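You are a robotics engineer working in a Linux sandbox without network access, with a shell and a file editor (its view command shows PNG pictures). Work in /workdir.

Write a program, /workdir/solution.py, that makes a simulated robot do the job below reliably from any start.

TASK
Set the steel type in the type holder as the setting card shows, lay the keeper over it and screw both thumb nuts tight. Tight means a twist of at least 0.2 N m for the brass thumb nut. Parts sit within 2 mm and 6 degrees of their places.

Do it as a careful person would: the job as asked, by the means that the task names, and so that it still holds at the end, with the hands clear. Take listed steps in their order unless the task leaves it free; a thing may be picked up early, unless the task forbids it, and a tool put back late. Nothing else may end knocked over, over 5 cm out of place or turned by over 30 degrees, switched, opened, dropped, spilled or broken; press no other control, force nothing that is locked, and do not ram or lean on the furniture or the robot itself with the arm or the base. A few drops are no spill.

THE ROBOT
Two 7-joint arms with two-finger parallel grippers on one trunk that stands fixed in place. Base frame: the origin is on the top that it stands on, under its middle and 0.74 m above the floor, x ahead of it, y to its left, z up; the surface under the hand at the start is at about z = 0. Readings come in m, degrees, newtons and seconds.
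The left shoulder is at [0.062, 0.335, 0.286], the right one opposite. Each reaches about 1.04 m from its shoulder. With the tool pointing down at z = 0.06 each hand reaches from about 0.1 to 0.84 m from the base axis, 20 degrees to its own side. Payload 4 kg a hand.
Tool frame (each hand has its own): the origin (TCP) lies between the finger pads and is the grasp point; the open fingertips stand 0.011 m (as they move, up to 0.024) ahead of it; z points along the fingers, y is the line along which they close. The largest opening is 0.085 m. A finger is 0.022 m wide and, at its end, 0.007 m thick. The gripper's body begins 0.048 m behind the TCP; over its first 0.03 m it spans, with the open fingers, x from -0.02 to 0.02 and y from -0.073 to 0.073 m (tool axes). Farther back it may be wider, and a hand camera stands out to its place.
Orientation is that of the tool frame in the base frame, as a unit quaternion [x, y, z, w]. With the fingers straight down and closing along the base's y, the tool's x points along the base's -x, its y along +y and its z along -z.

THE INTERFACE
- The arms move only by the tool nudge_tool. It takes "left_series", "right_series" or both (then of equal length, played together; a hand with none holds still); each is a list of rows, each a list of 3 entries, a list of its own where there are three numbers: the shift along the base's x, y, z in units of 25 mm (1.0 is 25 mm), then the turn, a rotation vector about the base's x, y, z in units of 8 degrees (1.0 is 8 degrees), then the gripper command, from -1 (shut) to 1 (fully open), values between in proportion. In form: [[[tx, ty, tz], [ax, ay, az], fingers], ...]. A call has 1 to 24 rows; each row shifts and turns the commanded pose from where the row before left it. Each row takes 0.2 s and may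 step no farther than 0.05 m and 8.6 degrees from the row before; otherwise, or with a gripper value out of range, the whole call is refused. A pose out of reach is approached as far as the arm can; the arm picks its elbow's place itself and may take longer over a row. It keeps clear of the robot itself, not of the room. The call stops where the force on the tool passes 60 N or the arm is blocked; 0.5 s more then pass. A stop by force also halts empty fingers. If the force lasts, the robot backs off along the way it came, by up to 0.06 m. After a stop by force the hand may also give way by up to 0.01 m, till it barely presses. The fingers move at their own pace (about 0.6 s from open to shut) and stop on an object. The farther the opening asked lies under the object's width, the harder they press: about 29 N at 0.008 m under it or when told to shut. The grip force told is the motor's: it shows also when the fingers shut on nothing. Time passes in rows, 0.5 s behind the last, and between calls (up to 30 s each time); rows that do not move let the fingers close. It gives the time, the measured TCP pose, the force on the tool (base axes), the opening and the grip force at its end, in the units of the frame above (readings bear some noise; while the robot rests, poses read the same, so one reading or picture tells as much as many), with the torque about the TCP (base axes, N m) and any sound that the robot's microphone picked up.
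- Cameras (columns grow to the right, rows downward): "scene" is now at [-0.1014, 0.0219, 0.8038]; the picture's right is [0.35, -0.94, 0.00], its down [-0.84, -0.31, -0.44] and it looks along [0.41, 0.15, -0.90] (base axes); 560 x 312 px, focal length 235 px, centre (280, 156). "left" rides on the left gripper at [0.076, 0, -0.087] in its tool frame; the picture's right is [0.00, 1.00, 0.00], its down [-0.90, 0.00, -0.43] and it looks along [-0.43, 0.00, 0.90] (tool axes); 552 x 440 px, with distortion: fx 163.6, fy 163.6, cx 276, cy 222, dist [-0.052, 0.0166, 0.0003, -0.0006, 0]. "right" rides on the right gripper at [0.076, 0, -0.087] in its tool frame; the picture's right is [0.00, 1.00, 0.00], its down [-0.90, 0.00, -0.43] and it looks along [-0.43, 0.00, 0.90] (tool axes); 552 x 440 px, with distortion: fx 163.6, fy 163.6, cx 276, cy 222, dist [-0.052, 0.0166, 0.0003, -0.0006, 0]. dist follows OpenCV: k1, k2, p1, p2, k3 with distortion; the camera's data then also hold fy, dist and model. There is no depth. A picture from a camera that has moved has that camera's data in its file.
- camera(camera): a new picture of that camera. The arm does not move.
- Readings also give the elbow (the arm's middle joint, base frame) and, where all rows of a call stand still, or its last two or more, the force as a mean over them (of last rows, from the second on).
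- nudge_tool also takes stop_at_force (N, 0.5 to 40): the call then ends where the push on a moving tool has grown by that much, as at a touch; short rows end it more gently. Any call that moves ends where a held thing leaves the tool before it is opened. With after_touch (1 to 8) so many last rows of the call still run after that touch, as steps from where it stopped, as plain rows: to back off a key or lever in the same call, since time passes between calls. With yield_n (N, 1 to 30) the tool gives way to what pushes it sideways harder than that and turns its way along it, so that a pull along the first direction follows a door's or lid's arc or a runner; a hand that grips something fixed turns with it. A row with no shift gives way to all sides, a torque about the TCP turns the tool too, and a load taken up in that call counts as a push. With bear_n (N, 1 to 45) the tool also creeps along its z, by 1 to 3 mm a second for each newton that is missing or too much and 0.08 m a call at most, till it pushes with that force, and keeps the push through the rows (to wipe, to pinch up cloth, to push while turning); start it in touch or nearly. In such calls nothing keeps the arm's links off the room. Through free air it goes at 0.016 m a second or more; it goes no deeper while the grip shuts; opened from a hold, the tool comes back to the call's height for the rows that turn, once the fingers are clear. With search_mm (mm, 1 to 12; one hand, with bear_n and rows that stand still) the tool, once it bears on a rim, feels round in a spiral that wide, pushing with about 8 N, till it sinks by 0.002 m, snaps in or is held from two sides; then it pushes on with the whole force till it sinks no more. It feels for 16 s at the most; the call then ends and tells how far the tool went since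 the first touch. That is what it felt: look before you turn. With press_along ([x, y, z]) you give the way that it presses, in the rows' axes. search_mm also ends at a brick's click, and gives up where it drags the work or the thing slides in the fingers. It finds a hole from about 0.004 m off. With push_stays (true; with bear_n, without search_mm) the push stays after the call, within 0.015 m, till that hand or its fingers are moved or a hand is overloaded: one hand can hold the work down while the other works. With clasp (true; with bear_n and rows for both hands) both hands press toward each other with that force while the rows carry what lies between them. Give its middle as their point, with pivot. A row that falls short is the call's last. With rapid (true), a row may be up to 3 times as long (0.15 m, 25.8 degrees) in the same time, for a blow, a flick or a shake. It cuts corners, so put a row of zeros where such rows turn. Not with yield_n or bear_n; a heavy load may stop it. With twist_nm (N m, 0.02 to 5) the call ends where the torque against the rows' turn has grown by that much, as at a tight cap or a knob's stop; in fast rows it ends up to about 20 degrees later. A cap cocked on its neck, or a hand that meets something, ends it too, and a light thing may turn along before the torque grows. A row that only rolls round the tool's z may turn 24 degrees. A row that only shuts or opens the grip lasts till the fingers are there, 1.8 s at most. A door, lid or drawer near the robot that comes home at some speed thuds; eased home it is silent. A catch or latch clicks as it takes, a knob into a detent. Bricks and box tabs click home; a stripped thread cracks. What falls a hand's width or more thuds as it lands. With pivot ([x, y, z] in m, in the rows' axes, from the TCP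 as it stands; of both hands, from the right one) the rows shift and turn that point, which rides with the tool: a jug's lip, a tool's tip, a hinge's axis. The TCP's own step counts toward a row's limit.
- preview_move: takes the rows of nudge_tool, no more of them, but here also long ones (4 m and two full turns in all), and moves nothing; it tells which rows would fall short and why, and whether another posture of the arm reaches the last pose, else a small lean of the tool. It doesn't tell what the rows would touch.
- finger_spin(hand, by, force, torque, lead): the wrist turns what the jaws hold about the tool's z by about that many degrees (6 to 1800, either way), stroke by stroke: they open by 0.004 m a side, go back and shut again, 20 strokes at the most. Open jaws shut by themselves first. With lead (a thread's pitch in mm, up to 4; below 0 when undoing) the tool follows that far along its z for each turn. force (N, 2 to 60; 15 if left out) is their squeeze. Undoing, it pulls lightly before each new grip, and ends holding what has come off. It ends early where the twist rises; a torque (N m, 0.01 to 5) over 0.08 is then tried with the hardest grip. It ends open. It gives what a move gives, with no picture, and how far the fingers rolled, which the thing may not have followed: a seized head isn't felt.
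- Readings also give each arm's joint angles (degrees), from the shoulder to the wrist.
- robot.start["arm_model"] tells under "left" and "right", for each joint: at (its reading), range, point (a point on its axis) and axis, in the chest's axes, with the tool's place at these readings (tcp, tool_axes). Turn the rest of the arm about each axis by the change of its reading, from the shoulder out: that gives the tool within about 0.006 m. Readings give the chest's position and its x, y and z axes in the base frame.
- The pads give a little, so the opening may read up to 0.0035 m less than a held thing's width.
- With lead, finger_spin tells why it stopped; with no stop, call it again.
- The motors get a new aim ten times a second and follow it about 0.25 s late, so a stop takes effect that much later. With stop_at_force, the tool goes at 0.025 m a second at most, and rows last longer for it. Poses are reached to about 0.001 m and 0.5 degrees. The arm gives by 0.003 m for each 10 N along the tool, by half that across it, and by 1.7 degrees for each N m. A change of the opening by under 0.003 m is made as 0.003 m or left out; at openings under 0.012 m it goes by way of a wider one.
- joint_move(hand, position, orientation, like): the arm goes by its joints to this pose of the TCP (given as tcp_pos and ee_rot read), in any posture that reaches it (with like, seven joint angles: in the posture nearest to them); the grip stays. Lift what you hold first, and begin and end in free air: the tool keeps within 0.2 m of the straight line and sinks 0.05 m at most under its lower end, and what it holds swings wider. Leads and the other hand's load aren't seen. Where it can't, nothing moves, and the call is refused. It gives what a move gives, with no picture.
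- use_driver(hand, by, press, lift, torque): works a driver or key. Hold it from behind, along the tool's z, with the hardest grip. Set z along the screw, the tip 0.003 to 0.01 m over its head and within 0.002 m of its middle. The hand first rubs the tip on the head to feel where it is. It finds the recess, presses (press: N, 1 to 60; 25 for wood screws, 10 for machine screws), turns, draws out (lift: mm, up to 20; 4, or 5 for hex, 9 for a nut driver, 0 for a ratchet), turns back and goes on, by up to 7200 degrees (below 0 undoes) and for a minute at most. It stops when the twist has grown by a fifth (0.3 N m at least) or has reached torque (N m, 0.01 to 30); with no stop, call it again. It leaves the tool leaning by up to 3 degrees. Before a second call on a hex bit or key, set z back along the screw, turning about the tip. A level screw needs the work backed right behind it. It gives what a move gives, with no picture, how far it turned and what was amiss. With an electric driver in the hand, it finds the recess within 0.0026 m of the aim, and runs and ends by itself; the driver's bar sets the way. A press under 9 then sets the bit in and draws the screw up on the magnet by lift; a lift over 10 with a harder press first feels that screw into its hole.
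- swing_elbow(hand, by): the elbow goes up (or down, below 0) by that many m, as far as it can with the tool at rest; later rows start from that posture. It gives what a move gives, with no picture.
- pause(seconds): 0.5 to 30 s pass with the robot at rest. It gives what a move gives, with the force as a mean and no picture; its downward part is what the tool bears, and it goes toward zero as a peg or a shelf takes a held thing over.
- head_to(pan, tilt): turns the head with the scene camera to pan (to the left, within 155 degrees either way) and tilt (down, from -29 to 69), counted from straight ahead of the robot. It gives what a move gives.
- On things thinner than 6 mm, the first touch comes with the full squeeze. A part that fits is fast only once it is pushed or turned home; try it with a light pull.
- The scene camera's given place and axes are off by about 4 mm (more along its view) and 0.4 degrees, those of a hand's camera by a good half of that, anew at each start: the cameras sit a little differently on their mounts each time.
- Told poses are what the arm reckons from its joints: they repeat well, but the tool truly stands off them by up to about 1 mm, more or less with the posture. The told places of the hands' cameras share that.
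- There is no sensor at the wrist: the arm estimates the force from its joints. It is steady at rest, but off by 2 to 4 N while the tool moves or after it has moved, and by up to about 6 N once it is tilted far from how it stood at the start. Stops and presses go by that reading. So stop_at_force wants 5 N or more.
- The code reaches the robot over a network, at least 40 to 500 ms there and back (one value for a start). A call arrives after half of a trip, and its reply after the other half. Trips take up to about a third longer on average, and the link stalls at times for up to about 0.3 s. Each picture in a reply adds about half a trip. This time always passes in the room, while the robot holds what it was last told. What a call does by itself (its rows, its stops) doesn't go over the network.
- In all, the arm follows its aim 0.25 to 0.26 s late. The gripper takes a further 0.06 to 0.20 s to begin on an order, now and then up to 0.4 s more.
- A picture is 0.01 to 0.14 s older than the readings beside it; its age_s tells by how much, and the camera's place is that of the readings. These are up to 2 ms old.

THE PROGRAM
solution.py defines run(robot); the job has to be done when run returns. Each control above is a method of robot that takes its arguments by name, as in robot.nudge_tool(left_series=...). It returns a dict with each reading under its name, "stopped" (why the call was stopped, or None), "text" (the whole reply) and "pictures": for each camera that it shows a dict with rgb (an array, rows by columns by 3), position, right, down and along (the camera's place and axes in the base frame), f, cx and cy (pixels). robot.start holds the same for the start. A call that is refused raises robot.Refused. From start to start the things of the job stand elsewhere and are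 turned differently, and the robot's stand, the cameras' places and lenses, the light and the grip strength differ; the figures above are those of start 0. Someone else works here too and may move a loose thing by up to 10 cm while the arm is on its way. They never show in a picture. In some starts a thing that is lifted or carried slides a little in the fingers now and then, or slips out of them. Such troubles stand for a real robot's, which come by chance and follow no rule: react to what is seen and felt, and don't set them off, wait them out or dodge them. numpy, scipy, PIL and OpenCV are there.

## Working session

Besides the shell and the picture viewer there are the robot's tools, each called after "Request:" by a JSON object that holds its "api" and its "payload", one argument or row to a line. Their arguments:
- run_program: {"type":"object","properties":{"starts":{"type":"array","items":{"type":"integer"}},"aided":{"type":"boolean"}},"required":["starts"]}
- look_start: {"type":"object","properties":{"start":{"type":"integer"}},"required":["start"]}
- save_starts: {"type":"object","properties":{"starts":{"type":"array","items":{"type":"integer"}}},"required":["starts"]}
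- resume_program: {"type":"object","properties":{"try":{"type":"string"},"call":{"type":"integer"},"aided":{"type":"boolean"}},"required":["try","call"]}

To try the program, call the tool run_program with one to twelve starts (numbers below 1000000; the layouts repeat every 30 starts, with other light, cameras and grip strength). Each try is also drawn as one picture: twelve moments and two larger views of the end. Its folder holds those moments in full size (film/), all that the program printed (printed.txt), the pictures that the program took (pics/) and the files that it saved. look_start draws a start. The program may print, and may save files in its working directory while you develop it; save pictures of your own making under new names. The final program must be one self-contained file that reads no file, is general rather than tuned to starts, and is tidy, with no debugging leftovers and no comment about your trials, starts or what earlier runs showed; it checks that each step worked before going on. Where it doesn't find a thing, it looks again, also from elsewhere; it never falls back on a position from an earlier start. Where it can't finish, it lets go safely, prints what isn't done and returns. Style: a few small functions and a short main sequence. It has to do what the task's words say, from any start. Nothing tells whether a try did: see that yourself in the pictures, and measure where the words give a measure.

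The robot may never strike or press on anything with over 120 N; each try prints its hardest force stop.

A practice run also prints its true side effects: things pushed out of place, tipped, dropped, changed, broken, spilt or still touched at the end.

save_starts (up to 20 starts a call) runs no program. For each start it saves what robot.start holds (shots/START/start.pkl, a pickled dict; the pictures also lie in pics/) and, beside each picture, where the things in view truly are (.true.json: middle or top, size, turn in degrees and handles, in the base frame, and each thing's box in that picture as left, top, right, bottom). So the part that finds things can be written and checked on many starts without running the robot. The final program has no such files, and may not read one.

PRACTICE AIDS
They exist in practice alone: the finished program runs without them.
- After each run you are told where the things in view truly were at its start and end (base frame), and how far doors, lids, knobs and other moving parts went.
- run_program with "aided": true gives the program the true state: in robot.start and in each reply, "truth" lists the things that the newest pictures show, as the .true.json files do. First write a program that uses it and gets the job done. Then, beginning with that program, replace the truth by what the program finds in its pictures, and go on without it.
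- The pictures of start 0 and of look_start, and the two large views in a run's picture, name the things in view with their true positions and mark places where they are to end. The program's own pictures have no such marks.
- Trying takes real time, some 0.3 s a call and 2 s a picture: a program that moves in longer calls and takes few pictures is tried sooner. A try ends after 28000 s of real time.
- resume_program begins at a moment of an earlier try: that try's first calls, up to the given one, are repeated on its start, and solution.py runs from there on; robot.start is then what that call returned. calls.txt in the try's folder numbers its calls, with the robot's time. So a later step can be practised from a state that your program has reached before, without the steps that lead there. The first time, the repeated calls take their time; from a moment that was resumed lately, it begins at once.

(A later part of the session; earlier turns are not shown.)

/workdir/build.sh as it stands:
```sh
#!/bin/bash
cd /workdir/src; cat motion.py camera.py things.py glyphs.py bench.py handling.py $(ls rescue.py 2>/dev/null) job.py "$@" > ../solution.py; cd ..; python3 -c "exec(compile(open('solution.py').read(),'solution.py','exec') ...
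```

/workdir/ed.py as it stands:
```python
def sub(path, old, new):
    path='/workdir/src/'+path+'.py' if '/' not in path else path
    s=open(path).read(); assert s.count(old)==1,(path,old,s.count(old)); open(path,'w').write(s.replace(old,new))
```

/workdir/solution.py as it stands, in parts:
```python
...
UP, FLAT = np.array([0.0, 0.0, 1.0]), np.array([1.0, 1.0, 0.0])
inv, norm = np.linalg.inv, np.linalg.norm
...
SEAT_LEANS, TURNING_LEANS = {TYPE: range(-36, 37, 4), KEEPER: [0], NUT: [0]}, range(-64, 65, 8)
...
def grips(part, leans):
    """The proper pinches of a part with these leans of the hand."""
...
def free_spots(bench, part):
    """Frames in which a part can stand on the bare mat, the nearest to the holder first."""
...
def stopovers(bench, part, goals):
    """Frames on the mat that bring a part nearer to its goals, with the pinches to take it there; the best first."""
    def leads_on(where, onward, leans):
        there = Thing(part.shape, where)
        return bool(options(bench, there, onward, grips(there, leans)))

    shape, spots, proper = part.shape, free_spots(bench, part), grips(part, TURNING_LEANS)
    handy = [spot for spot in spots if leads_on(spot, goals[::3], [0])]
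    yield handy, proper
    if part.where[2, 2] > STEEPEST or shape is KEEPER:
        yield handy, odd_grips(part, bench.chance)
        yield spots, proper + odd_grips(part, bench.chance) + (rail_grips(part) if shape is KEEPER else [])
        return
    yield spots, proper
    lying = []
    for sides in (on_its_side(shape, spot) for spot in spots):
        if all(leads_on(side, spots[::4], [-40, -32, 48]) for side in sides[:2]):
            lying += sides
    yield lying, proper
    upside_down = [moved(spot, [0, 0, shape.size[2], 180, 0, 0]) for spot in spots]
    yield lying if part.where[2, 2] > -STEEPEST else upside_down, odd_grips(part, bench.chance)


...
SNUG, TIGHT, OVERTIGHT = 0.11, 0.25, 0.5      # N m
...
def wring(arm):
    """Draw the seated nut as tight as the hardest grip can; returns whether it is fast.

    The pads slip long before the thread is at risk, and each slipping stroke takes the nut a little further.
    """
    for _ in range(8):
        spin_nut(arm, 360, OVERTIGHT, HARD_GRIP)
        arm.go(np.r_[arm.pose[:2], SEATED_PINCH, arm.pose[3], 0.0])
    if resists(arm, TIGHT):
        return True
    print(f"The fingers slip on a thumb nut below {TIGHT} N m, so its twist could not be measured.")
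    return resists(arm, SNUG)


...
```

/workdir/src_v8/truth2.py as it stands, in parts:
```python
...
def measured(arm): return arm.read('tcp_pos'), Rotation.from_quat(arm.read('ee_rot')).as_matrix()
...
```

```bash
cd /workdir && ls runs | tail -5; grep -E "TROUBLE|SHORT|LOOKED|== call|WAY|PUT" runs/068_*/log.txt | cut -c1-220 | head -70; cat src/devlog.py | head -120; cat src/res313.py
```

```text
067_start313
067_start328
067_start333
067_start341
068_start313
[803s 598] LOOKED FOR nut [394.1, -384.2, 4.1] tilt 0.0 brass thumb nut err [3.1, 0.8, -3.9] yaw -157.7 tilt 129
[803s 598] == call 33 nut None
[839s 629] == call 40 nut ('left', 'pick', array([  0.38,  -0.38,   0.03, 173.29,  40.  ]), 'place', array([ 0.12, -0.14,  0.03,  9.  , 40.  ]), 'goal', [110.0, -140.0, 0.0], 'cost', 71, 'of', 8, 'q', [83, 70, 12, 35, 30
[872s 660] == call 64 nut ('left', 'pick', array([ 0.11, -0.14,  0.03, 99.  ,  0.  ]), 'place', array([   0.25,   -0.27,    0.08, -166.04,   -0.  ]), 'goal', [245.4, -274.6, 53.0], 'cost', 0, 'of', 246, 'q', [56, 44, -46
[1269s 1130] TROUBLE a thumb nut does not come tight call 98
[1319s 1188] LOOKED FOR nut [148.2, -178.0, 17.2] tilt 180.0 n/a
[1319s 1196] == call 139 nut None
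[1319s 1197] == call 139 nut None
[1350s 1245] == call 140 nut None
[1356s 1251] == call 142 nut ('left', 'pick', array([  0.15,  -0.18,   0.03, 129.63,   0.99]), 'place', array([  0.15,  -0.18,   0.03, 126.  ,   0.99]), 'goal', [150.0, -180.0, 16.0], 'cost', 7, 'of', 3697, 'q', [80, 39,
[1414s 1313] LOOKED FOR nut [149.8, -180.1, 17.3] tilt 180.0 brass thumb nut err [-1.2, 1.9, 1.3] yaw 73.9 tilt 180
[1414s 1322] == call 193 nut None
[1414s 1322] == call 193 nut None
[1445s 1369] == call 194 nut None
[1454s 1378] == call 196 nut ('left', 'pick', array([   0.15,   -0.18,    0.02, -179.06,    0.27]), 'place', array([   0.15,   -0.18,    0.02, -171.  ,    0.27]), 'goal', [150.0, -180.0, 16.0], 'cost', 1, 'of', 3788, 'q'
[1507s 1434] LOOKED FOR nut [149.8, -177.6, 17.2] tilt 180.0 brass thumb nut err [-2.2, 2.4, 1.2] yaw -19.2 tilt 180
[1507s 1443] == call 241 nut None
[1507s 1443] == call 241 nut None
[1539s 1489] == call 242 nut None
[1547s 1497] == call 244 nut ('left', 'pick', array([  0.15,  -0.18,   0.03, 166.81,   1.65]), 'place', array([ 0.15, -0.18,  0.03, 36.  ,  1.65]), 'goal', [150.0, -180.0, 16.0], 'cost', 6, 'of', 3568, 'q', [84, 39, 6, 9
[1555s 1503] TROUBLE a part slipped out of the fingers call 251
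[1586s 1539] LOOKED FOR nut [150.6, -176.9, 17.2] tilt 180.0 n/a
[1586s 1547] == call 279 nut None
[1586s 1547] == call 279 nut None
[1616s 1590] == call 280 nut None
[1624s 1597] == call 282 nut ('left', 'pick', array([ 0.15, -0.18,  0.03, 47.82, -0.14]), 'place', array([  0.15,  -0.18,   0.03, 135.  ,  -0.14]), 'goal', [150.0, -180.0, 16.0], 'cost', 4, 'of', 3670, 'q', [62, 43, -29,
[1692s 1657] LOOKED FOR nut [149.7, -178.8, 17.4] tilt 180.0 brass thumb nut err [-1.3, 2.2, 1.4] yaw -114.0 tilt 180
[1692s 1666] == call 335 nut None
[1692s 1666] == call 335 nut None
[1726s 1712] == call 338 nut ('left', 'pick', array([  0.15,  -0.19,   0.03,  98.98, -32.  ]), 'place', array([ 0.12, -0.45,  0.02, 45.  , 58.  ]), 'goal', [115.7, -454.3, 13.4], 'cost', 75, 'of', 3, 'q', [76, 67, -17, 3
[1736s 1720] TROUBLE a part slipped out of the fingers call 347
[1788s 1763] LOOKED FOR nut [206.8, -330.6, 17.2] tilt 180.0 n/a
[1788s 1772] == call 383 nut None
[1788s 1772] == call 383 nut None
[1788s 1800] == call 383 nut None
[1834s 1829] == call 389 nut ('left', 'pick', array([  0.2 ,  -0.33,   0.03, 155.8 ,   0.72]), 'place', array([  0.15,  -0.18,   0.03, 180.  ,   0.72]), 'goal', [150.0, -180.0, 16.0], 'cost', 17, 'of', 1616, 'q', [74, 61
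[1892s 1889] LOOKED FOR nut [149.5, -177.9, 17.5] tilt 180.0 n/a
[1892s 1898] == call 437 nut None
[1892s 1898] == call 437 nut None
[1924s 1943] == call 438 nut None
[1930s 1949] == call 440 nut ('left', 'pick', array([  0.15,  -0.18,   0.03, 138.94,  -0.96]), 'place', array([ 0.15, -0.18,  0.03, 36.  , -0.96]), 'goal', [150.0, -180.0, 16.0], 'cost', 4, 'of', 3296, 'q', [65, 42, -25,
[1992s 2007] LOOKED FOR nut [146.6, -179.7, 17.8] tilt 180.0 brass thumb nut err [-2.4, 2.3, 1.8] yaw 148.3 tilt 180
[1992s 2016] == call 487 nut None
[1992s 2016] == call 487 nut None
[2024s 2059] == call 490 nut ('left', 'pick', array([  0.15,  -0.19,   0.03, 108.27, -32.  ]), 'place', array([ 0.12, -0.45,  0.02, 45.  , 58.  ]), 'goal', [115.7, -454.3, 13.4], 'cost', 75, 'of', 5, 'q', [71, 69, -27, 3
[2134s 2147] LOOKED FOR nut [116.0, -453.9, 14.4] tilt 90.0 brass thumb nut err [-0.3, 2.1, 0.4] yaw 152.8 tilt 88
[2154s 2165] == call 559 nut ('right', 'pick', array([  0.1 ,  -0.47,   0.03,  48.58, -40.  ]), 'place', array([  0.41,   0.22,   0.02, 180.  ,  50.  ]), 'goal', [430.0, 220.0, 0.0], 'cost', 61, 'of', 27, 'q', [-85, 33, 
[2238s 2239] LOOKED FOR nut [429.3, 221.1, 0.0] tilt 0.0 brass thumb nut err [0.3, 1.1, -0.0] yaw 40.3 tilt 0
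[2266s 2254] == call 620 nut ('left', 'pick', array([  0.43,   0.22,   0.03, 111.33,   0.  ]), 'place', array([   0.24,   -0.27,    0.08, -169.87,   -0.  ]), 'goal', [244.2, -272.6, 53.0], 'cost', 0, 'of', 140, 'q', [-6,
[2863s 2890] == call 691 nut ('left', 'pick', array([ 0.33, -0.03,  0.03, 72.  ,  0.  ]), 'place', array([   0.25,   -0.06,    0.08, -157.97,   -0.  ]), 'goal', [245.6, -64.5, 53.0], 'cost', 0, 'of', 504, 'q', [42, 34, -


# ======================= development only =======================
import pickle, time, traceback, sys
np.set_printoptions(precision=2, suppress=True, linewidth=220)
T0 = time.time(); LOG = []; SHOTS = []; DEV = dict(truth=[], bench=None, clock=0)
def say(*a): LOG.append(f"[{DEV['clock']:.0f}s {time.time()-T0:.0f}] " + ' '.join(str(x) for x in a))
def mm(v): return np.round(np.asarray(v) * 1000, 1).tolist()
class Proxy:
    def __init__(self, robot): self._r = robot; self.n = 0
    def __getattr__(self, name):
        f = getattr(self._r, name)
        if name in ('start', 'Refused'): return f
        def call(**k):
            r = f(**k); self.n += 1
            DEV['clock'] = r.get('clock', DEV['clock'])
            if name == 'camera': DEV['truth'] = r.get('truth') or []
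            if r.get('stopped'): say('    #', self.n, name, 'STOP', r['stopped'][:110])
            if name == 'finger_spin': say('    #', self.n, 'spin', mm(r[k['hand'] + '_tcp_pos']), r[k['hand'] + '_width'], 'T', k['torque'], 'j7', r[k['hand'] + '_joint angles'][6], [l for l in r['text'].split('\n') if 'rolled' in l or 'twist' in l or 'turn' in l][:3])
            if name == 'preview_move' and 'fall short' in r['text']: say('    preview:', r['text'][:300].replace('\n', ' | '))
            if name == 'nudge_tool': DEV['last'] = r
            if r.get('sound') or r.get('sounds'): say('    #', self.n, 'SOUND', r.get('sound') or r.get('sounds'))
            return r
        return call
KEY = {'holder': 'type holder', 'keeper': 'keeper', 'nut': 'thumb nut', 'type': ' type', 'type block': 'block'}
def true_of(shape, where):
    c = place_points(where, shape.size * UP / 2)
    T = [t for t in DEV['truth'] if (t['name'].endswith(' type') if shape is TYPE else KEY[shape.name] in t['name'] and 'leaflet' not in t['name'])]
    if not T: return None
    t = min(T, key=lambda t: norm(np.array(t['centre']) - c))
    return t if norm(np.array(t['centre']) - c) < .035 else None
def err(shape, where):
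    t = true_of(shape, where)
    if t is None: return 'n/a'
    d = place_points(where, shape.size * UP / 2) - t['centre']
    return f"{t['name']} err {mm(d[:2] if shape is HOLDER else d)} yaw {wrap(heading(where) - t.get('yaw', 0)):.1f} tilt {t.get('tilt')}"
def tilt(where): return round(float(np.degrees(np.arccos(np.clip(where[2, 2], -1, 1)))), 1)
def hook(name, after=None, before=None, owner=None):
    old = getattr(owner, name) if owner else globals()[name]
    def new(*a, **k):
        if before: before(*a, **k)
        r = old(*a, **k)
        if after: after(r, *a, **k)
        return r
    setattr(owner, name, new) if owner else globals().__setitem__(name, new)
def _look(v, arm):
    v.index = len(SHOTS)
    SHOTS.append(dict(tag=sys._getframe(2).f_code.co_name + '/' + sys._getframe(3).f_code.co_name, side=arm.side, pic=v.data, tcp=arm.read('tcp_pos'), rot=arm.read('ee_rot'), width=v.opening, q=arm.read('joint angles'), truth=DEV['truth'], pose=arm.pose, mount=arm.lens.mount.copy(), mat=arm.lens.mat, call=arm.robot.n))
hook('look', _look, owner=Arm)
hook('__init__', lambda r, b, robot: DEV.update(bench=b), owner=Bench)
hook('take_stock', lambda r, b, v: say('stock', r, r and [(t.shape.name, mm(t.place[:2]), round(heading(t.where))) for t in b.things], r and ('card', mm(b.card[:2, 3]), round(heading(b.card)))))
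hook('calibrate', lambda r, b, arm: say('calibrated', arm.side, arm.lens.mount * [1e3, 1e3, 1e3, 1, 1, 1, 100], err(HOLDER, b.holder.where), 'shot', len(SHOTS)))
hook('find_again', lambda r, b, t, v, *a: say('find_again', t.shape.name, r, err(t.shape, t.where), 'shot', v[0].index))
hook('read_glyphs', lambda r, v, b: say('read_glyphs', r is not None, 'shot', v.index))
def _assign(r, cost):
    L = -cost; rest = np.delete(L, r[1], axis=1)
    say('likeness', L[r], 'best spare', rest.max(1) if rest.size else None)
hook('linear_sum_assignment', _assign)
hook('approach', lambda r, b, ways: say('== call', b.robot.n, b.in_work.shape.name, r and (r.arm.side, 'pick', r.pick, 'place', r.place, 'goal', mm(r.goal[:3, 3]), 'cost', round(r.cost), 'of', len(ways), 'q', np.round(r.arm.read('joint angles')).astype(int).tolist())))
hook('confirm', lambda r, v, part: say('  confirm', None if r is None else (mm(r[:3, 3] - part.place), err(part.shape, r)), 'shot', v.index))
hook('grasp', lambda r, part, way: say('  picked w', way.arm.width))
def _pre_aim(b, arm, base, seat): DEV['held'] = arm.held
def _aim(_, b, arm, base, seat):
    held, r, part = DEV['held'], arm.held, arm.part
    say('  aim shot', len(SHOTS) - 1, 'change', mm(r[:3, 3] - held[:3, 3]), Rotation.from_matrix(r[:3, :3] @ held[:3, :3].T).as_rotvec(degrees=True), '| held', err(part.shape, arm.tool @ r), '| base', err(base.shape, base.where), 'z', mm(base.place[2]))
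hook('take_aim', _aim, _pre_aim)
hook('keeper_is_seated', lambda r, b: say('  seated', r, mm(place_points(inv(b.holder.where), b.keeper.place)), tilt(b.keeper.where), err(KEEPER, b.keeper.where), err(HOLDER, b.holder.where)))
hook('run_down', lambda r, arm, to_go: say('  ran down', r, mm(arm.pose[2]), nutstate(arm)))
hook('wring', lambda r, arm: say('  tighten', r, nutstate(arm)))
hook('spin_nut', lambda r, arm, by, *a, **k: by == 360 and say('  wrung', nutstate(arm)))
def nutstate(arm):
    if not DEV.get('aided'): return ''
    arm.robot.camera(camera=arm.side); T = [t for t in DEV['truth'] if 'thumb nut' in t['name']]
    t = min(T, key=lambda t: norm(t['centre'][:2] - arm.tool[:2, 3])) if T else None
    return t and f"NUT {t['yaw']:.0f} at {mm(t['centre'])} off {mm(t['centre'] - arm.tool[:3, 3])} holder {[(mm(h['centre'][:2]), h['yaw']) for h in DEV['truth'] if h['name'] == 'type holder']}"
hook('look_closely', lambda r, b, part, place: say('  closely at', mm(place), r, 'shot', len(SHOTS)))
hook('refine', lambda r, S, m: say('  refined', mm(r[:3, 3]), 'up', r[2, :3], 'border', S.bordered(r[None], 0), 'filled', S.filled(r[None], 0), 'views', len(S.views)), owner=Space)
hook('finds', lambda r, S, n: say('  finds', [(round(float(s), 2), mm(m[:3, 3])) for s, m in r[:3]]), owner=Space)
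hook('put_down', lambda r, arm, spots: say('  put down', arm.pose))
hook('feel_round', lambda r, arm: say('  SEARCHED to', mm(arm.load_height)), owner=Arm)
hook('look_for', lambda r, b, part: say('LOOKED FOR', part.shape.name, mm(part.place), 'tilt', tilt(part.where), err(part.shape, part.where)))
def _before_feel(arm, z, *a, **k):
    if not DEV.get('aided') or not DEV.get('probe', False): return
    part, held = arm.part, arm.held; arm.look(); t = true_of(part.shape, arm.tool @ held); h = [x for x in DEV['truth'] if x['name'] == 'type holder']
    if t and h:
        H = flat_frame(*h[0]['centre'][:2], 0, h[0]['yaw']); c = place_points(inv(H), t['centre'])
        c[0] -= {TYPE: (np.round(c[0] / .016 - .5) + .5) * .016, KEEPER: 0, NUT: .105 * np.sign(c[0])}[part.shape]
        e = arm.tool @ held; axis = H[:3, :3].T @ e[:3, 2] * part.shape.size[2] / 2
        cam = H[:3, :3].T @ arm.tool[:3, 0]
        say('  HOVER', part.shape.name, 'centre', mm(c), 'foot', mm(c - axis), 'tilt', t['tilt'], 'est', tilt(e), 'yaw', round(wrap(t['yaw'] - h[0]['yaw']), 1), 'cam', np.round(cam[:2], 1).tolist(), 'zerr', mm(place_points(e, part.shape.size * UP / 2)[2] - t['centre'][2]))
hook('feel_down', lambda r, arm, z, *a, **k: say('  felt to', mm(arm.load_height), 'F', arm.read('ft_force')), _before_feel, owner=Arm)
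_fg = find_glyph
def find_glyph(view, glyph, where, reach):
    r = _fg(view, glyph, where, reach); who = sys._getframe(1).f_code.co_name
    if who not in ('<listcomp>', '<genexpr>', 'read_block'): say('     glyph', who, round(r[0], 2), mm((inv(where) @ r[1])[:2, 3]), err(TYPE, r[1]) if 'check' in who else '')
    return r
hook('find_foot', lambda r, v, where: say('     foot', round(r[0], 2), mm(place_points(inv(where), r[2]) - r[1])))
_al = align
def align(views, channel, outline, where, spread, *a, **k):
    r = _al(views, channel, outline, where, spread, *a, **k)
    say('     align', sys._getframe(3 if sys._getframe(1).f_code.co_name == '<dictcomp>' else 1).f_code.co_name, round(r[1], 2), mm((inv(where) @ r[0])[:3, 3]), Rotation.from_matrix((inv(where) @ r[0])[:3, :3]).as_rotvec(degrees=True))
    return r
def _played(r, arm, rows, **k):
    if not r and not arm.reply['stopped']:
        say('    SHORT', arm.side, sys._getframe(3).f_code.co_name, sys._getframe(4).f_code.co_name, 'rows', len(rows), 'pose', arm.pose, 'q', arm.read('joint angles'), 'elbow', arm.read('elbow'), [l for l in arm.reply['text'].split('\n') if not l.startswith(('left_', 'right_', 'chest', 'head', 'clock'))])
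hook('play', _played, owner=Arm)
_ti = Trouble.__init__
Trouble.__init__ = lambda self, *a: (say('TROUBLE', *a, 'call', DEV['bench'].robot.n), _ti(self, *a))[1]
_run = run
def run(robot):
    DEV['aided'] = bool(robot.start.get('truth'))
    try: _run(Proxy(robot))
    except Exception:
        say(traceback.format_exc()); print(traceback.format_exc()[-600:])
    finally:
        say('end'); pickle.dump(SHOTS, open('shots.pkl', 'wb')); open('log.txt', 'w').write('\n'.join(LOG) + '\n')

class Patched:
    def __init__(self, robot, pictures): self._r = robot; self.start = dict(robot.start, pictures=pictures)
    def __getattr__(self, name): return getattr(self._r, name)
def _run(robot):
    S = pickle.load(open('/workdir/runs/067_start313/shots.pkl', 'rb'))
    start = robot.pause(seconds=1.0)
    robot = Patched(robot, {s['side']: s['pic'] for s in S[:2]}); robot.start.update({k: v for k, v in start.items() if k != 'pictures'})
    bench = Bench(robot); arms = {a.side: a for a in bench.arms}
    take_stock(bench, [View(s['pic'], arms[s['side']].lens, frame(s['tcp'], Rotation.from_quat(s['rot']).as_matrix()), s['width']) for s in S[:2]])
    for s in S[:80]: arms[s['side']].lens.mount, arms[s['side']].lens.calibrated = s['mount'], True
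    bench.holder.where = flat_frame(0.245, -0.17, 0, -90); bench.keeper.where = moved(bench.holder.where, KEEPER_SEATED * UP)
    bench.busy = arms['right']; bench.busy.opening = 0.02; bench.busy.rise_to(TRAVEL_HEIGHT)
    nut = min(bench.nuts, key=lambda n: n.place[1]); other = max(bench.nuts, key=lambda n: n.place[1])
    bench.to_screw = [(nut, STUDS[1]), (other, STUDS[0])]; bench.take_up(nut); look_for(bench, nut)
    def step(b):
        b.in_work = b.in_work or nut
        screw_nuts(b)
    try: persist(bench, step)
    except DeadEnd as e: print('DeadEnd', e)
    withdraw(bench)
```

```bash
cd /workdir && cp -r src src_v9 && cat > tmp/e90.py <<'EOF'
from ed import sub
sub('handling', '''    shape, spots, proper = part.shape, free_spots(bench, part), grips(part, TURNING_LEANS)
''', '''    shape, proper = part.shape, grips(part, TURNING_LEANS)
    spots = [spot for spot in free_spots(bench, part) if norm((spot[:3, 3] - part.middle) * FLAT) > 0.025]
''')
sub('job', '''    print(f"The fingers slip on a thumb nut below {TIGHT} N m, so its twist could not be measured.")
''', '''    print(f"A thumb nut is drawn as tight as the fingers can, but the twist reading does not confirm {TIGHT} N m.")
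''')
EOF
./py tmp/e90.py && ./build.sh && awk 'length>120{print FILENAME": "FNR}' solution.py; python3 -m pyflakes solution.py 2>&1 | head; grep -nE "open\(|pickle|truth|print\(" solution.py; cat src/camera.py src/glyphs.py
```

```text
1775 solution.py
python3.13: No module named pyflakes
683:def footprint(views, shape, centre, size, cell):
701:    own, mat = footprint(views, shape, centre, size, cell)
924:    mat = cv2.medianBlur(footprint(views, NUT, MIDDLE, AREA, 0.005)[1].astype(np.float32), 3)
1688:    print(f"A thumb nut is drawn as tight as the fingers can, but the twist reading does not confirm {TIGHT} N m.")
1762:        print(f"The hand could not be withdrawn: {trouble}.")
1774:        print(f"Stopped: {trouble}. Not done: {', '.join(name for _, name in steps)}.")


# ---------------------------------------------------------------- cameras

MOUNT_SPREAD = [0.002] * 3 + [0.2] * 3 + [0.005]


class Lens:
    """What has been learnt about one hand camera."""

    def __init__(self):
        self.mount = np.zeros(7)      # error of its told place, axes and focal length
        self.calibrated = False
        self.mat = None               # the colour in which it shows the mat


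class View:
    """One picture of a hand camera, with the channels in which things stand out."""

    def __init__(self, picture, lens, tool, opening):
        self.data, self.lens, self.tool, self.opening = picture, lens, tool, opening
        self.told = frame(picture["position"], np.array([picture[k] for k in ("right", "down", "along")]).T)
        rgb = picture["rgb"].astype(np.float32)
        if lens.mat is None:
            pixels = rgb[:220].reshape(-1, 3) + 4
            greenness = pixels[:, 1] / pixels[:, 0]
            green = pixels[greenness > np.percentile(greenness, 60)]
            lens.mat = np.median(green / green[:, 1:2], axis=0)
        red, green, blue = np.moveaxis(rgb / lens.mat, -1, 0)
        self.light, self.dark, self.warm, self.yellow = rgb.mean(-1), -rgb.mean(-1), red - green, green - blue
        red, green, blue = (np.log(cv2.GaussianBlur(colour, (0, 0), 0.7) + 6) for colour in (red, green, blue))
        self.mat = 1 - ramp(np.hypot(red - green, blue - green), 0.1, 0.17)
        self.golden = ramp(green - blue, 0.07, 0.17) * ramp(red - green, 0.1, 0.2)
        self.unlike_steel, self.blue = green + 0.4 * self.mat, 2 * (blue - green)
        self.brass = self.golden * ramp(green - blue - 0.8 * (red - green), 0.0, 0.12)
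        self.pale = (1 - self.mat) * (1 - self.golden) * ramp(self.light / np.median(self.light[:220]), 0.6, 0.9)
        shade = self.light / np.median(self.light[:220][self.mat[:220] >= np.median(self.mat[:220])])
        steel = np.maximum(0.7 * ramp(shade, 0.6, 0.4), (1 - self.golden) * (1 - self.mat) * ramp(shade, 1.1, 0.85))
        self.steel = cv2.morphologyEx(steel, cv2.MORPH_CLOSE, np.ones((5, 5)))

    @property
    def origin(self):
        return moved(self.told, self.lens.mount)[:3, 3]

    def project(self, points, mount=None):
        mount = self.lens.mount if mount is None else mount
        x, y, z = np.moveaxis(place_points(inv(moved(self.told, mount)), points), -1, 0)
        return to_pixels(self.data, x, y, z / (1 + mount[6]))

    def shows(self, pixels):
        return in_picture(self.data, pixels, self.opening)

    def sample(self, channel, pixels):
        return cv2.remap(getattr(self, channel), pixels.astype(np.float32), None, cv2.INTER_CUBIC,
                         borderMode=cv2.BORDER_REPLICATE)

    def rectify(self, channel, plane, width, depth, cell):
        """The picture as it lies on the xy plane of a frame, and where that plane is seen."""
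        pixels = self.project(place_points(plane, lattice(width, depth, cell)))
        return self.sample(channel, pixels), self.shows(pixels)


def to_pixels(camera, x, y, z):
    z = np.maximum(z, 0.3 * np.hypot(x, y) + 1e-6)
    x, y = x / z, y / z
    k1, k2, p1, p2, k3 = camera["dist"]
    r = x * x + y * y
    scale = 1 + r * (k1 + r * (k2 + r * k3))
    return np.stack([camera["cx"] + camera["f"] * (x * scale + 2 * p1 * x * y + p2 * (r + 2 * x * x)),
                     camera["cy"] + camera["fy"] * (y * scale + p1 * (r + 2 * y * y) + 2 * p2 * x * y)], -1)


def in_picture(camera, pixels, opening):
    """Whether pixels lie in the picture and are not hidden by the gripper."""
    height, width = camera["rgb"].shape[:2]
    column, row = pixels[..., 0], pixels[..., 1]
    across, ahead = abs(column - camera["cx"]) / camera["f"], (row - camera["cy"]) / camera["f"]
    gap = opening / 0.246
    free = (ahead < 0.075 + 0.55 * np.maximum(across - gap - 0.09, 0)) | ((across < gap - 0.04) & (ahead < 0.55))
    return free & (column > 4) & (column < width - 5) & (row > 4) & (row < height - 5)


def match(view, pattern, plane, cell, reach, weights=None):
    """Slide a pattern over the xy plane of a frame; returns the best likeness and the frame there."""
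    extra = round(reach / cell)
    rows, columns = np.array(pattern.shape) + 2 * extra
    picture = view.rectify("light", plane, columns * cell, rows * cell, cell)[0]
    scores = cv2.matchTemplate(picture, pattern.astype(np.float32), cv2.TM_CCOEFF_NORMED, mask=weights)
    scores[~(abs(scores) < 1.01)] = 0
    row, column = np.unravel_index(scores.argmax(), scores.shape)
    return float(scores.max()), moved(plane, [(column - extra) * cell, (extra - row) * cell, 0])


# An outline is an array of rows: a point on an edge, and the direction out of the thing there.

def rectangle(width, depth, z, corner=0.003):
    rows = []
    for size, half, way in ((width, depth / 2, [0, 1, 0]), (depth, width / 2, [1, 0, 0])):
        steps = np.linspace(-size / 2 + corner, size / 2 - corner, int(90 * np.sqrt(size)))
        for out in (np.array(way), -np.array(way)):
            rows += [np.r_[out * half + np.cross(UP, out) * s + z * UP, out] for s in steps]
    return np.array(rows)


def circle(radius, z, count=28):
    out = np.array([spin(angle)[:, 0] for angle in np.arange(count) * 360 / count])
    return np.c_[out * radius + z * UP, out]


def find_edges(view, channel, outline, where, reach):
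    """Which of the outline's points show, with their edges' pixels, normals and strengths."""
    points, out = place_points(where, outline[:, :3]), outline[:, 3:] @ where[:3, :3].T
    pixels = view.project(points)
    side_shows = np.sum(unit(view.origin - points) * out, axis=1) * outline[:, 2] > 0.0008
    keep = view.shows(pixels) & ~side_shows
    if not keep.any():
        return keep, np.zeros((0, 2)), np.zeros((0, 2)), np.zeros(0)
    points, out, pixels = points[keep], out[keep], pixels[keep]
    run = unit(view.project(points + 0.001 * np.cross(where[:3, 2], out)) - pixels)
    normal = run[:, ::-1] * [1, -1]
    normal *= np.sign(np.sum(normal * (view.project(points + 0.001 * out) - pixels), axis=1))[:, None]
    steps = np.arange(-reach - 3, reach + 3.1, 0.25)
    line = pixels[:, None] + steps[:, None] * normal[:, None]
    profile = sum(view.sample(channel, line + side * run[:, None]) for side in (-1, 0, 1)) / 3
    fall = -gaussian_filter1d(profile, 3.5, axis=1, order=1)[:, 11:-11]
    best = fall[:, 1:-1].argmax(1) + 1
    before, peak, after = (fall[np.arange(len(fall)), best + k] for k in (-1, 0, 1))
    crest = (peak > before) & (peak >= after) & (peak > 0.35)
    offset = steps[best + 11] + 0.125 * (after - before) / np.maximum(2 * peak - before - after, 1e-6)
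    strength = np.where(crest, np.minimum(peak / (0.6 * np.percentile(peak, 70) + 1e-6), 1), 0) ** 2
    return keep, pixels + np.clip(offset, -reach, reach)[:, None] * normal, normal, strength


def align(views, channel, outline, where, spread, reach=5.0, held=False, calibrate=False):
    """Move a frame till its outline lies on the pictures' edges; returns it and the share that fits.

    spread tells how far the frame may be off in its own six freedoms. A held frame is given in
    the tool frame. With calibrate, the camera's mounting error is found as well.
    """
    spread = np.r_[spread, MOUNT_SPREAD if calibrate else []]
    free = np.flatnonzero(spread)
    change = np.r_[np.zeros(6), views[0].lens.mount if calibrate else []]
    starts = [view.tool @ where if held else where for view in views]

    def misses(trial):
        mount = trial[6:] if calibrate else None
        return np.concatenate([
            np.sum((view.project(place_points(moved(start, trial), outline[keep, :3]), mount) - pixels) * normal, 1)
            for view, start, (keep, pixels, normal, _) in zip(views, starts, found)])

    for width in (reach, reach / 2, 2.0, 1.5):
        found = [find_edges(view, channel, outline, moved(start, change), width) for view, start in zip(views, starts)]
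        strength = np.concatenate([edges[3] for edges in found])
        if np.count_nonzero(strength) < 6:
            return where, 0.0
        miss = misses(change)
        slopes = np.array([misses(change + 0.01 * spread * np.eye(len(spread))[i]) - miss for i in free]).T * 100
        step = np.zeros(len(free))
        for scale in (width, width / 2, width / 4, width / 4):
            weight = strength / (1 + ((miss + slopes @ step) / scale) ** 2) ** 2
            step = -np.linalg.solve(slopes.T * weight @ slopes + np.eye(len(free)),
                                    slopes.T @ (weight * miss) + change[free] / spread[free])
        change[free] += step * spread[free]
        if calibrate:
            views[0].lens.mount = change[6:].copy()
    return moved(where, change), float(np.mean((abs(misses(change)) < 0.8) & (strength > 0.1)))


# ---------------------------------------------------------------- the card and the glyphs

CELL_PITCH, CELL_SIZE, ROW_HEIGHT = 0.039, (0.035, 0.0565), 0.129      # the card's drawing of the row
CELLS = [np.array([(i - 4.5) * CELL_PITCH, 0, 0]) for i in range(len(POCKETS))]
CELL_EDGES = np.vstack([rectangle(*CELL_SIZE, 0)[::3] + np.r_[cell, 0, 0, 0] for cell in CELLS])
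CARD_TO_TYPE = np.array([0.302, 0.259, 1])
GLYPH_SIZE, GLYPH_CELL = (0.0098, 0.0122), 0.0002
TYPE_TOP = TYPE.size * UP
PAD_PLAY = 0.0035                 # how far a held type can seem to lie off the middle between the pads
SAME_GLYPH = 0.78                 # the likeness from which a glyph counts as seen


def find_row(view, board):
    """The card's drawing of the row on a board: its likeness and its frame."""
    u, v, _ = abs(np.moveaxis(lattice(0.41, 0.07, 0.002), -1, 0))
    in_cell = (u < 5 * CELL_PITCH) & (abs(u % CELL_PITCH - CELL_PITCH / 2) < CELL_SIZE[0] / 2) & (v < CELL_SIZE[1] / 2)
    pattern = np.pad(np.where(in_cell, 0.25, 0.6), 8, constant_values=0.9)
    return match(view, pattern, moved(board @ BOARD_FACE, [0, ROW_HEIGHT, 0]), 0.002, 0.03)


def read_glyphs(view, board):
    """The card's glyphs, drawn as they look on the type; None if they cannot be made out."""
    rough = find_row(view, board)[1]
    row, fit = max((align([view], "dark", CELL_EDGES, moved(rough, [along, 0, 0]), [.005, .005, .005, 2, 2, 1], 3.0)
                    for along in np.linspace(-0.025, 0.025, 11)), key=lambda found: found[1])
    spots = lattice(*GLYPH_SIZE, GLYPH_CELL) / CARD_TO_TYPE
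    pixels = np.array([view.project(place_points(row, spots + cell)) for cell in CELLS])
    if fit > 0.8 and view.shows(pixels).all():
        return [cv2.GaussianBlur(view.sample("light", cell), (0, 0), 2.0) for cell in pixels]
    return None


def find_glyph(view, glyph, where, reach):
    """Look for a glyph on the head of a type near a frame; returns the likeness and the type's frame.

    The glyph is blurred as this view blurs it, and the head's rim, into which the ground bleeds, counts less.
    """
    top = moved(where, TYPE_TOP)
    pixels = view.project(place_points(top, lattice(41 * GLYPH_CELL, 41 * GLYPH_CELL, GLYPH_CELL)))
    sharp, soft = (np.exp(-0.5 * np.sum((pixels - pixels[20, 20]) ** 2, axis=-1) / blur ** 2) for blur in (0.7, 1.3))
    pattern = cv2.filter2D(glyph, -1, sharp / sharp.sum(), borderType=cv2.BORDER_REPLICATE)
    head = np.pad(np.ones_like(glyph), [(1, 1), (5, 5)])
    head = cv2.filter2D(head, -1, soft / soft.sum(), borderType=cv2.BORDER_CONSTANT)
    likeness, top = match(view, pattern, top, GLYPH_CELL, reach, ramp(head[1:-1, 5:-5], 0.5, 1) ** 2)
    return likeness, moved(top, -TYPE_TOP)


def find_foot(view, where):
    """Look for the lower edge of the side that a type turns to the camera.

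    Returns the likeness, the middle of that edge in the type's frame, and where it seems to be.
    """
    toward = place_points(inv(where), view.origin)[:2]
    axis = int(abs(toward[1]) > abs(toward[0]))
    out = np.eye(3)[axis] * np.sign(toward[axis])
    u, v, _ = np.moveaxis(lattice(TYPE.size[1 - axis] + 0.007, 0.014, GLYPH_CELL), -1, 0)
    pattern = cv2.GaussianBlur(1.0 - ((abs(u) < TYPE.size[1 - axis] / 2) & (v > 0)), (0, 0), 3.0)
    side = frame(out * TYPE.size / 2, np.c_[np.cross(UP, out), UP, out])
    likeness, found = match(view, pattern, where @ side, GLYPH_CELL, 0.009)
    return likeness, side[:3, 3], found[:3, 3]


def see_held_type(views, glyph, held):
    """How a type sits in the fingers, as a frame in the tool frame; None if that cannot be seen."""
    marks = []
    for view in views:
        likeness, where = find_glyph(view, glyph, view.tool @ held, 0.008)
        head = likeness, TYPE_TOP, place_points(where, TYPE_TOP)
        for least, (likeness, point, seen) in ((0.7, head), (0.8, find_foot(view, view.tool @ held))):
            aside = (place_points(inv(view.tool), seen) - place_points(held, point))[1]
            if likeness > least and abs(aside) < PAD_PLAY:
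                marks.append((view, point, view.project(seen)))
    if len(marks) < 2:
        return None
    pinch = frame([0, 0, 0.016])
    spread = np.array([0.0004, 0.001, 0.0004, 2.0, 2.0, 0.003])       # in the tool frame; last, the slide

    def changed(change):
        return moved(moved(pinch, np.r_[change[:5], 0]) @ inv(pinch) @ held, change[5] * UP)

    def misses(trial):
        trial_held = changed(trial * spread)
        return np.concatenate([trial] + [(view.project(place_points(view.tool @ trial_held, point)) - pixel) / 0.35
                                         for view, point, pixel in marks])

    return changed(least_squares(misses, np.zeros(6), loss="soft_l1", f_scale=2.0).x * spread)
```

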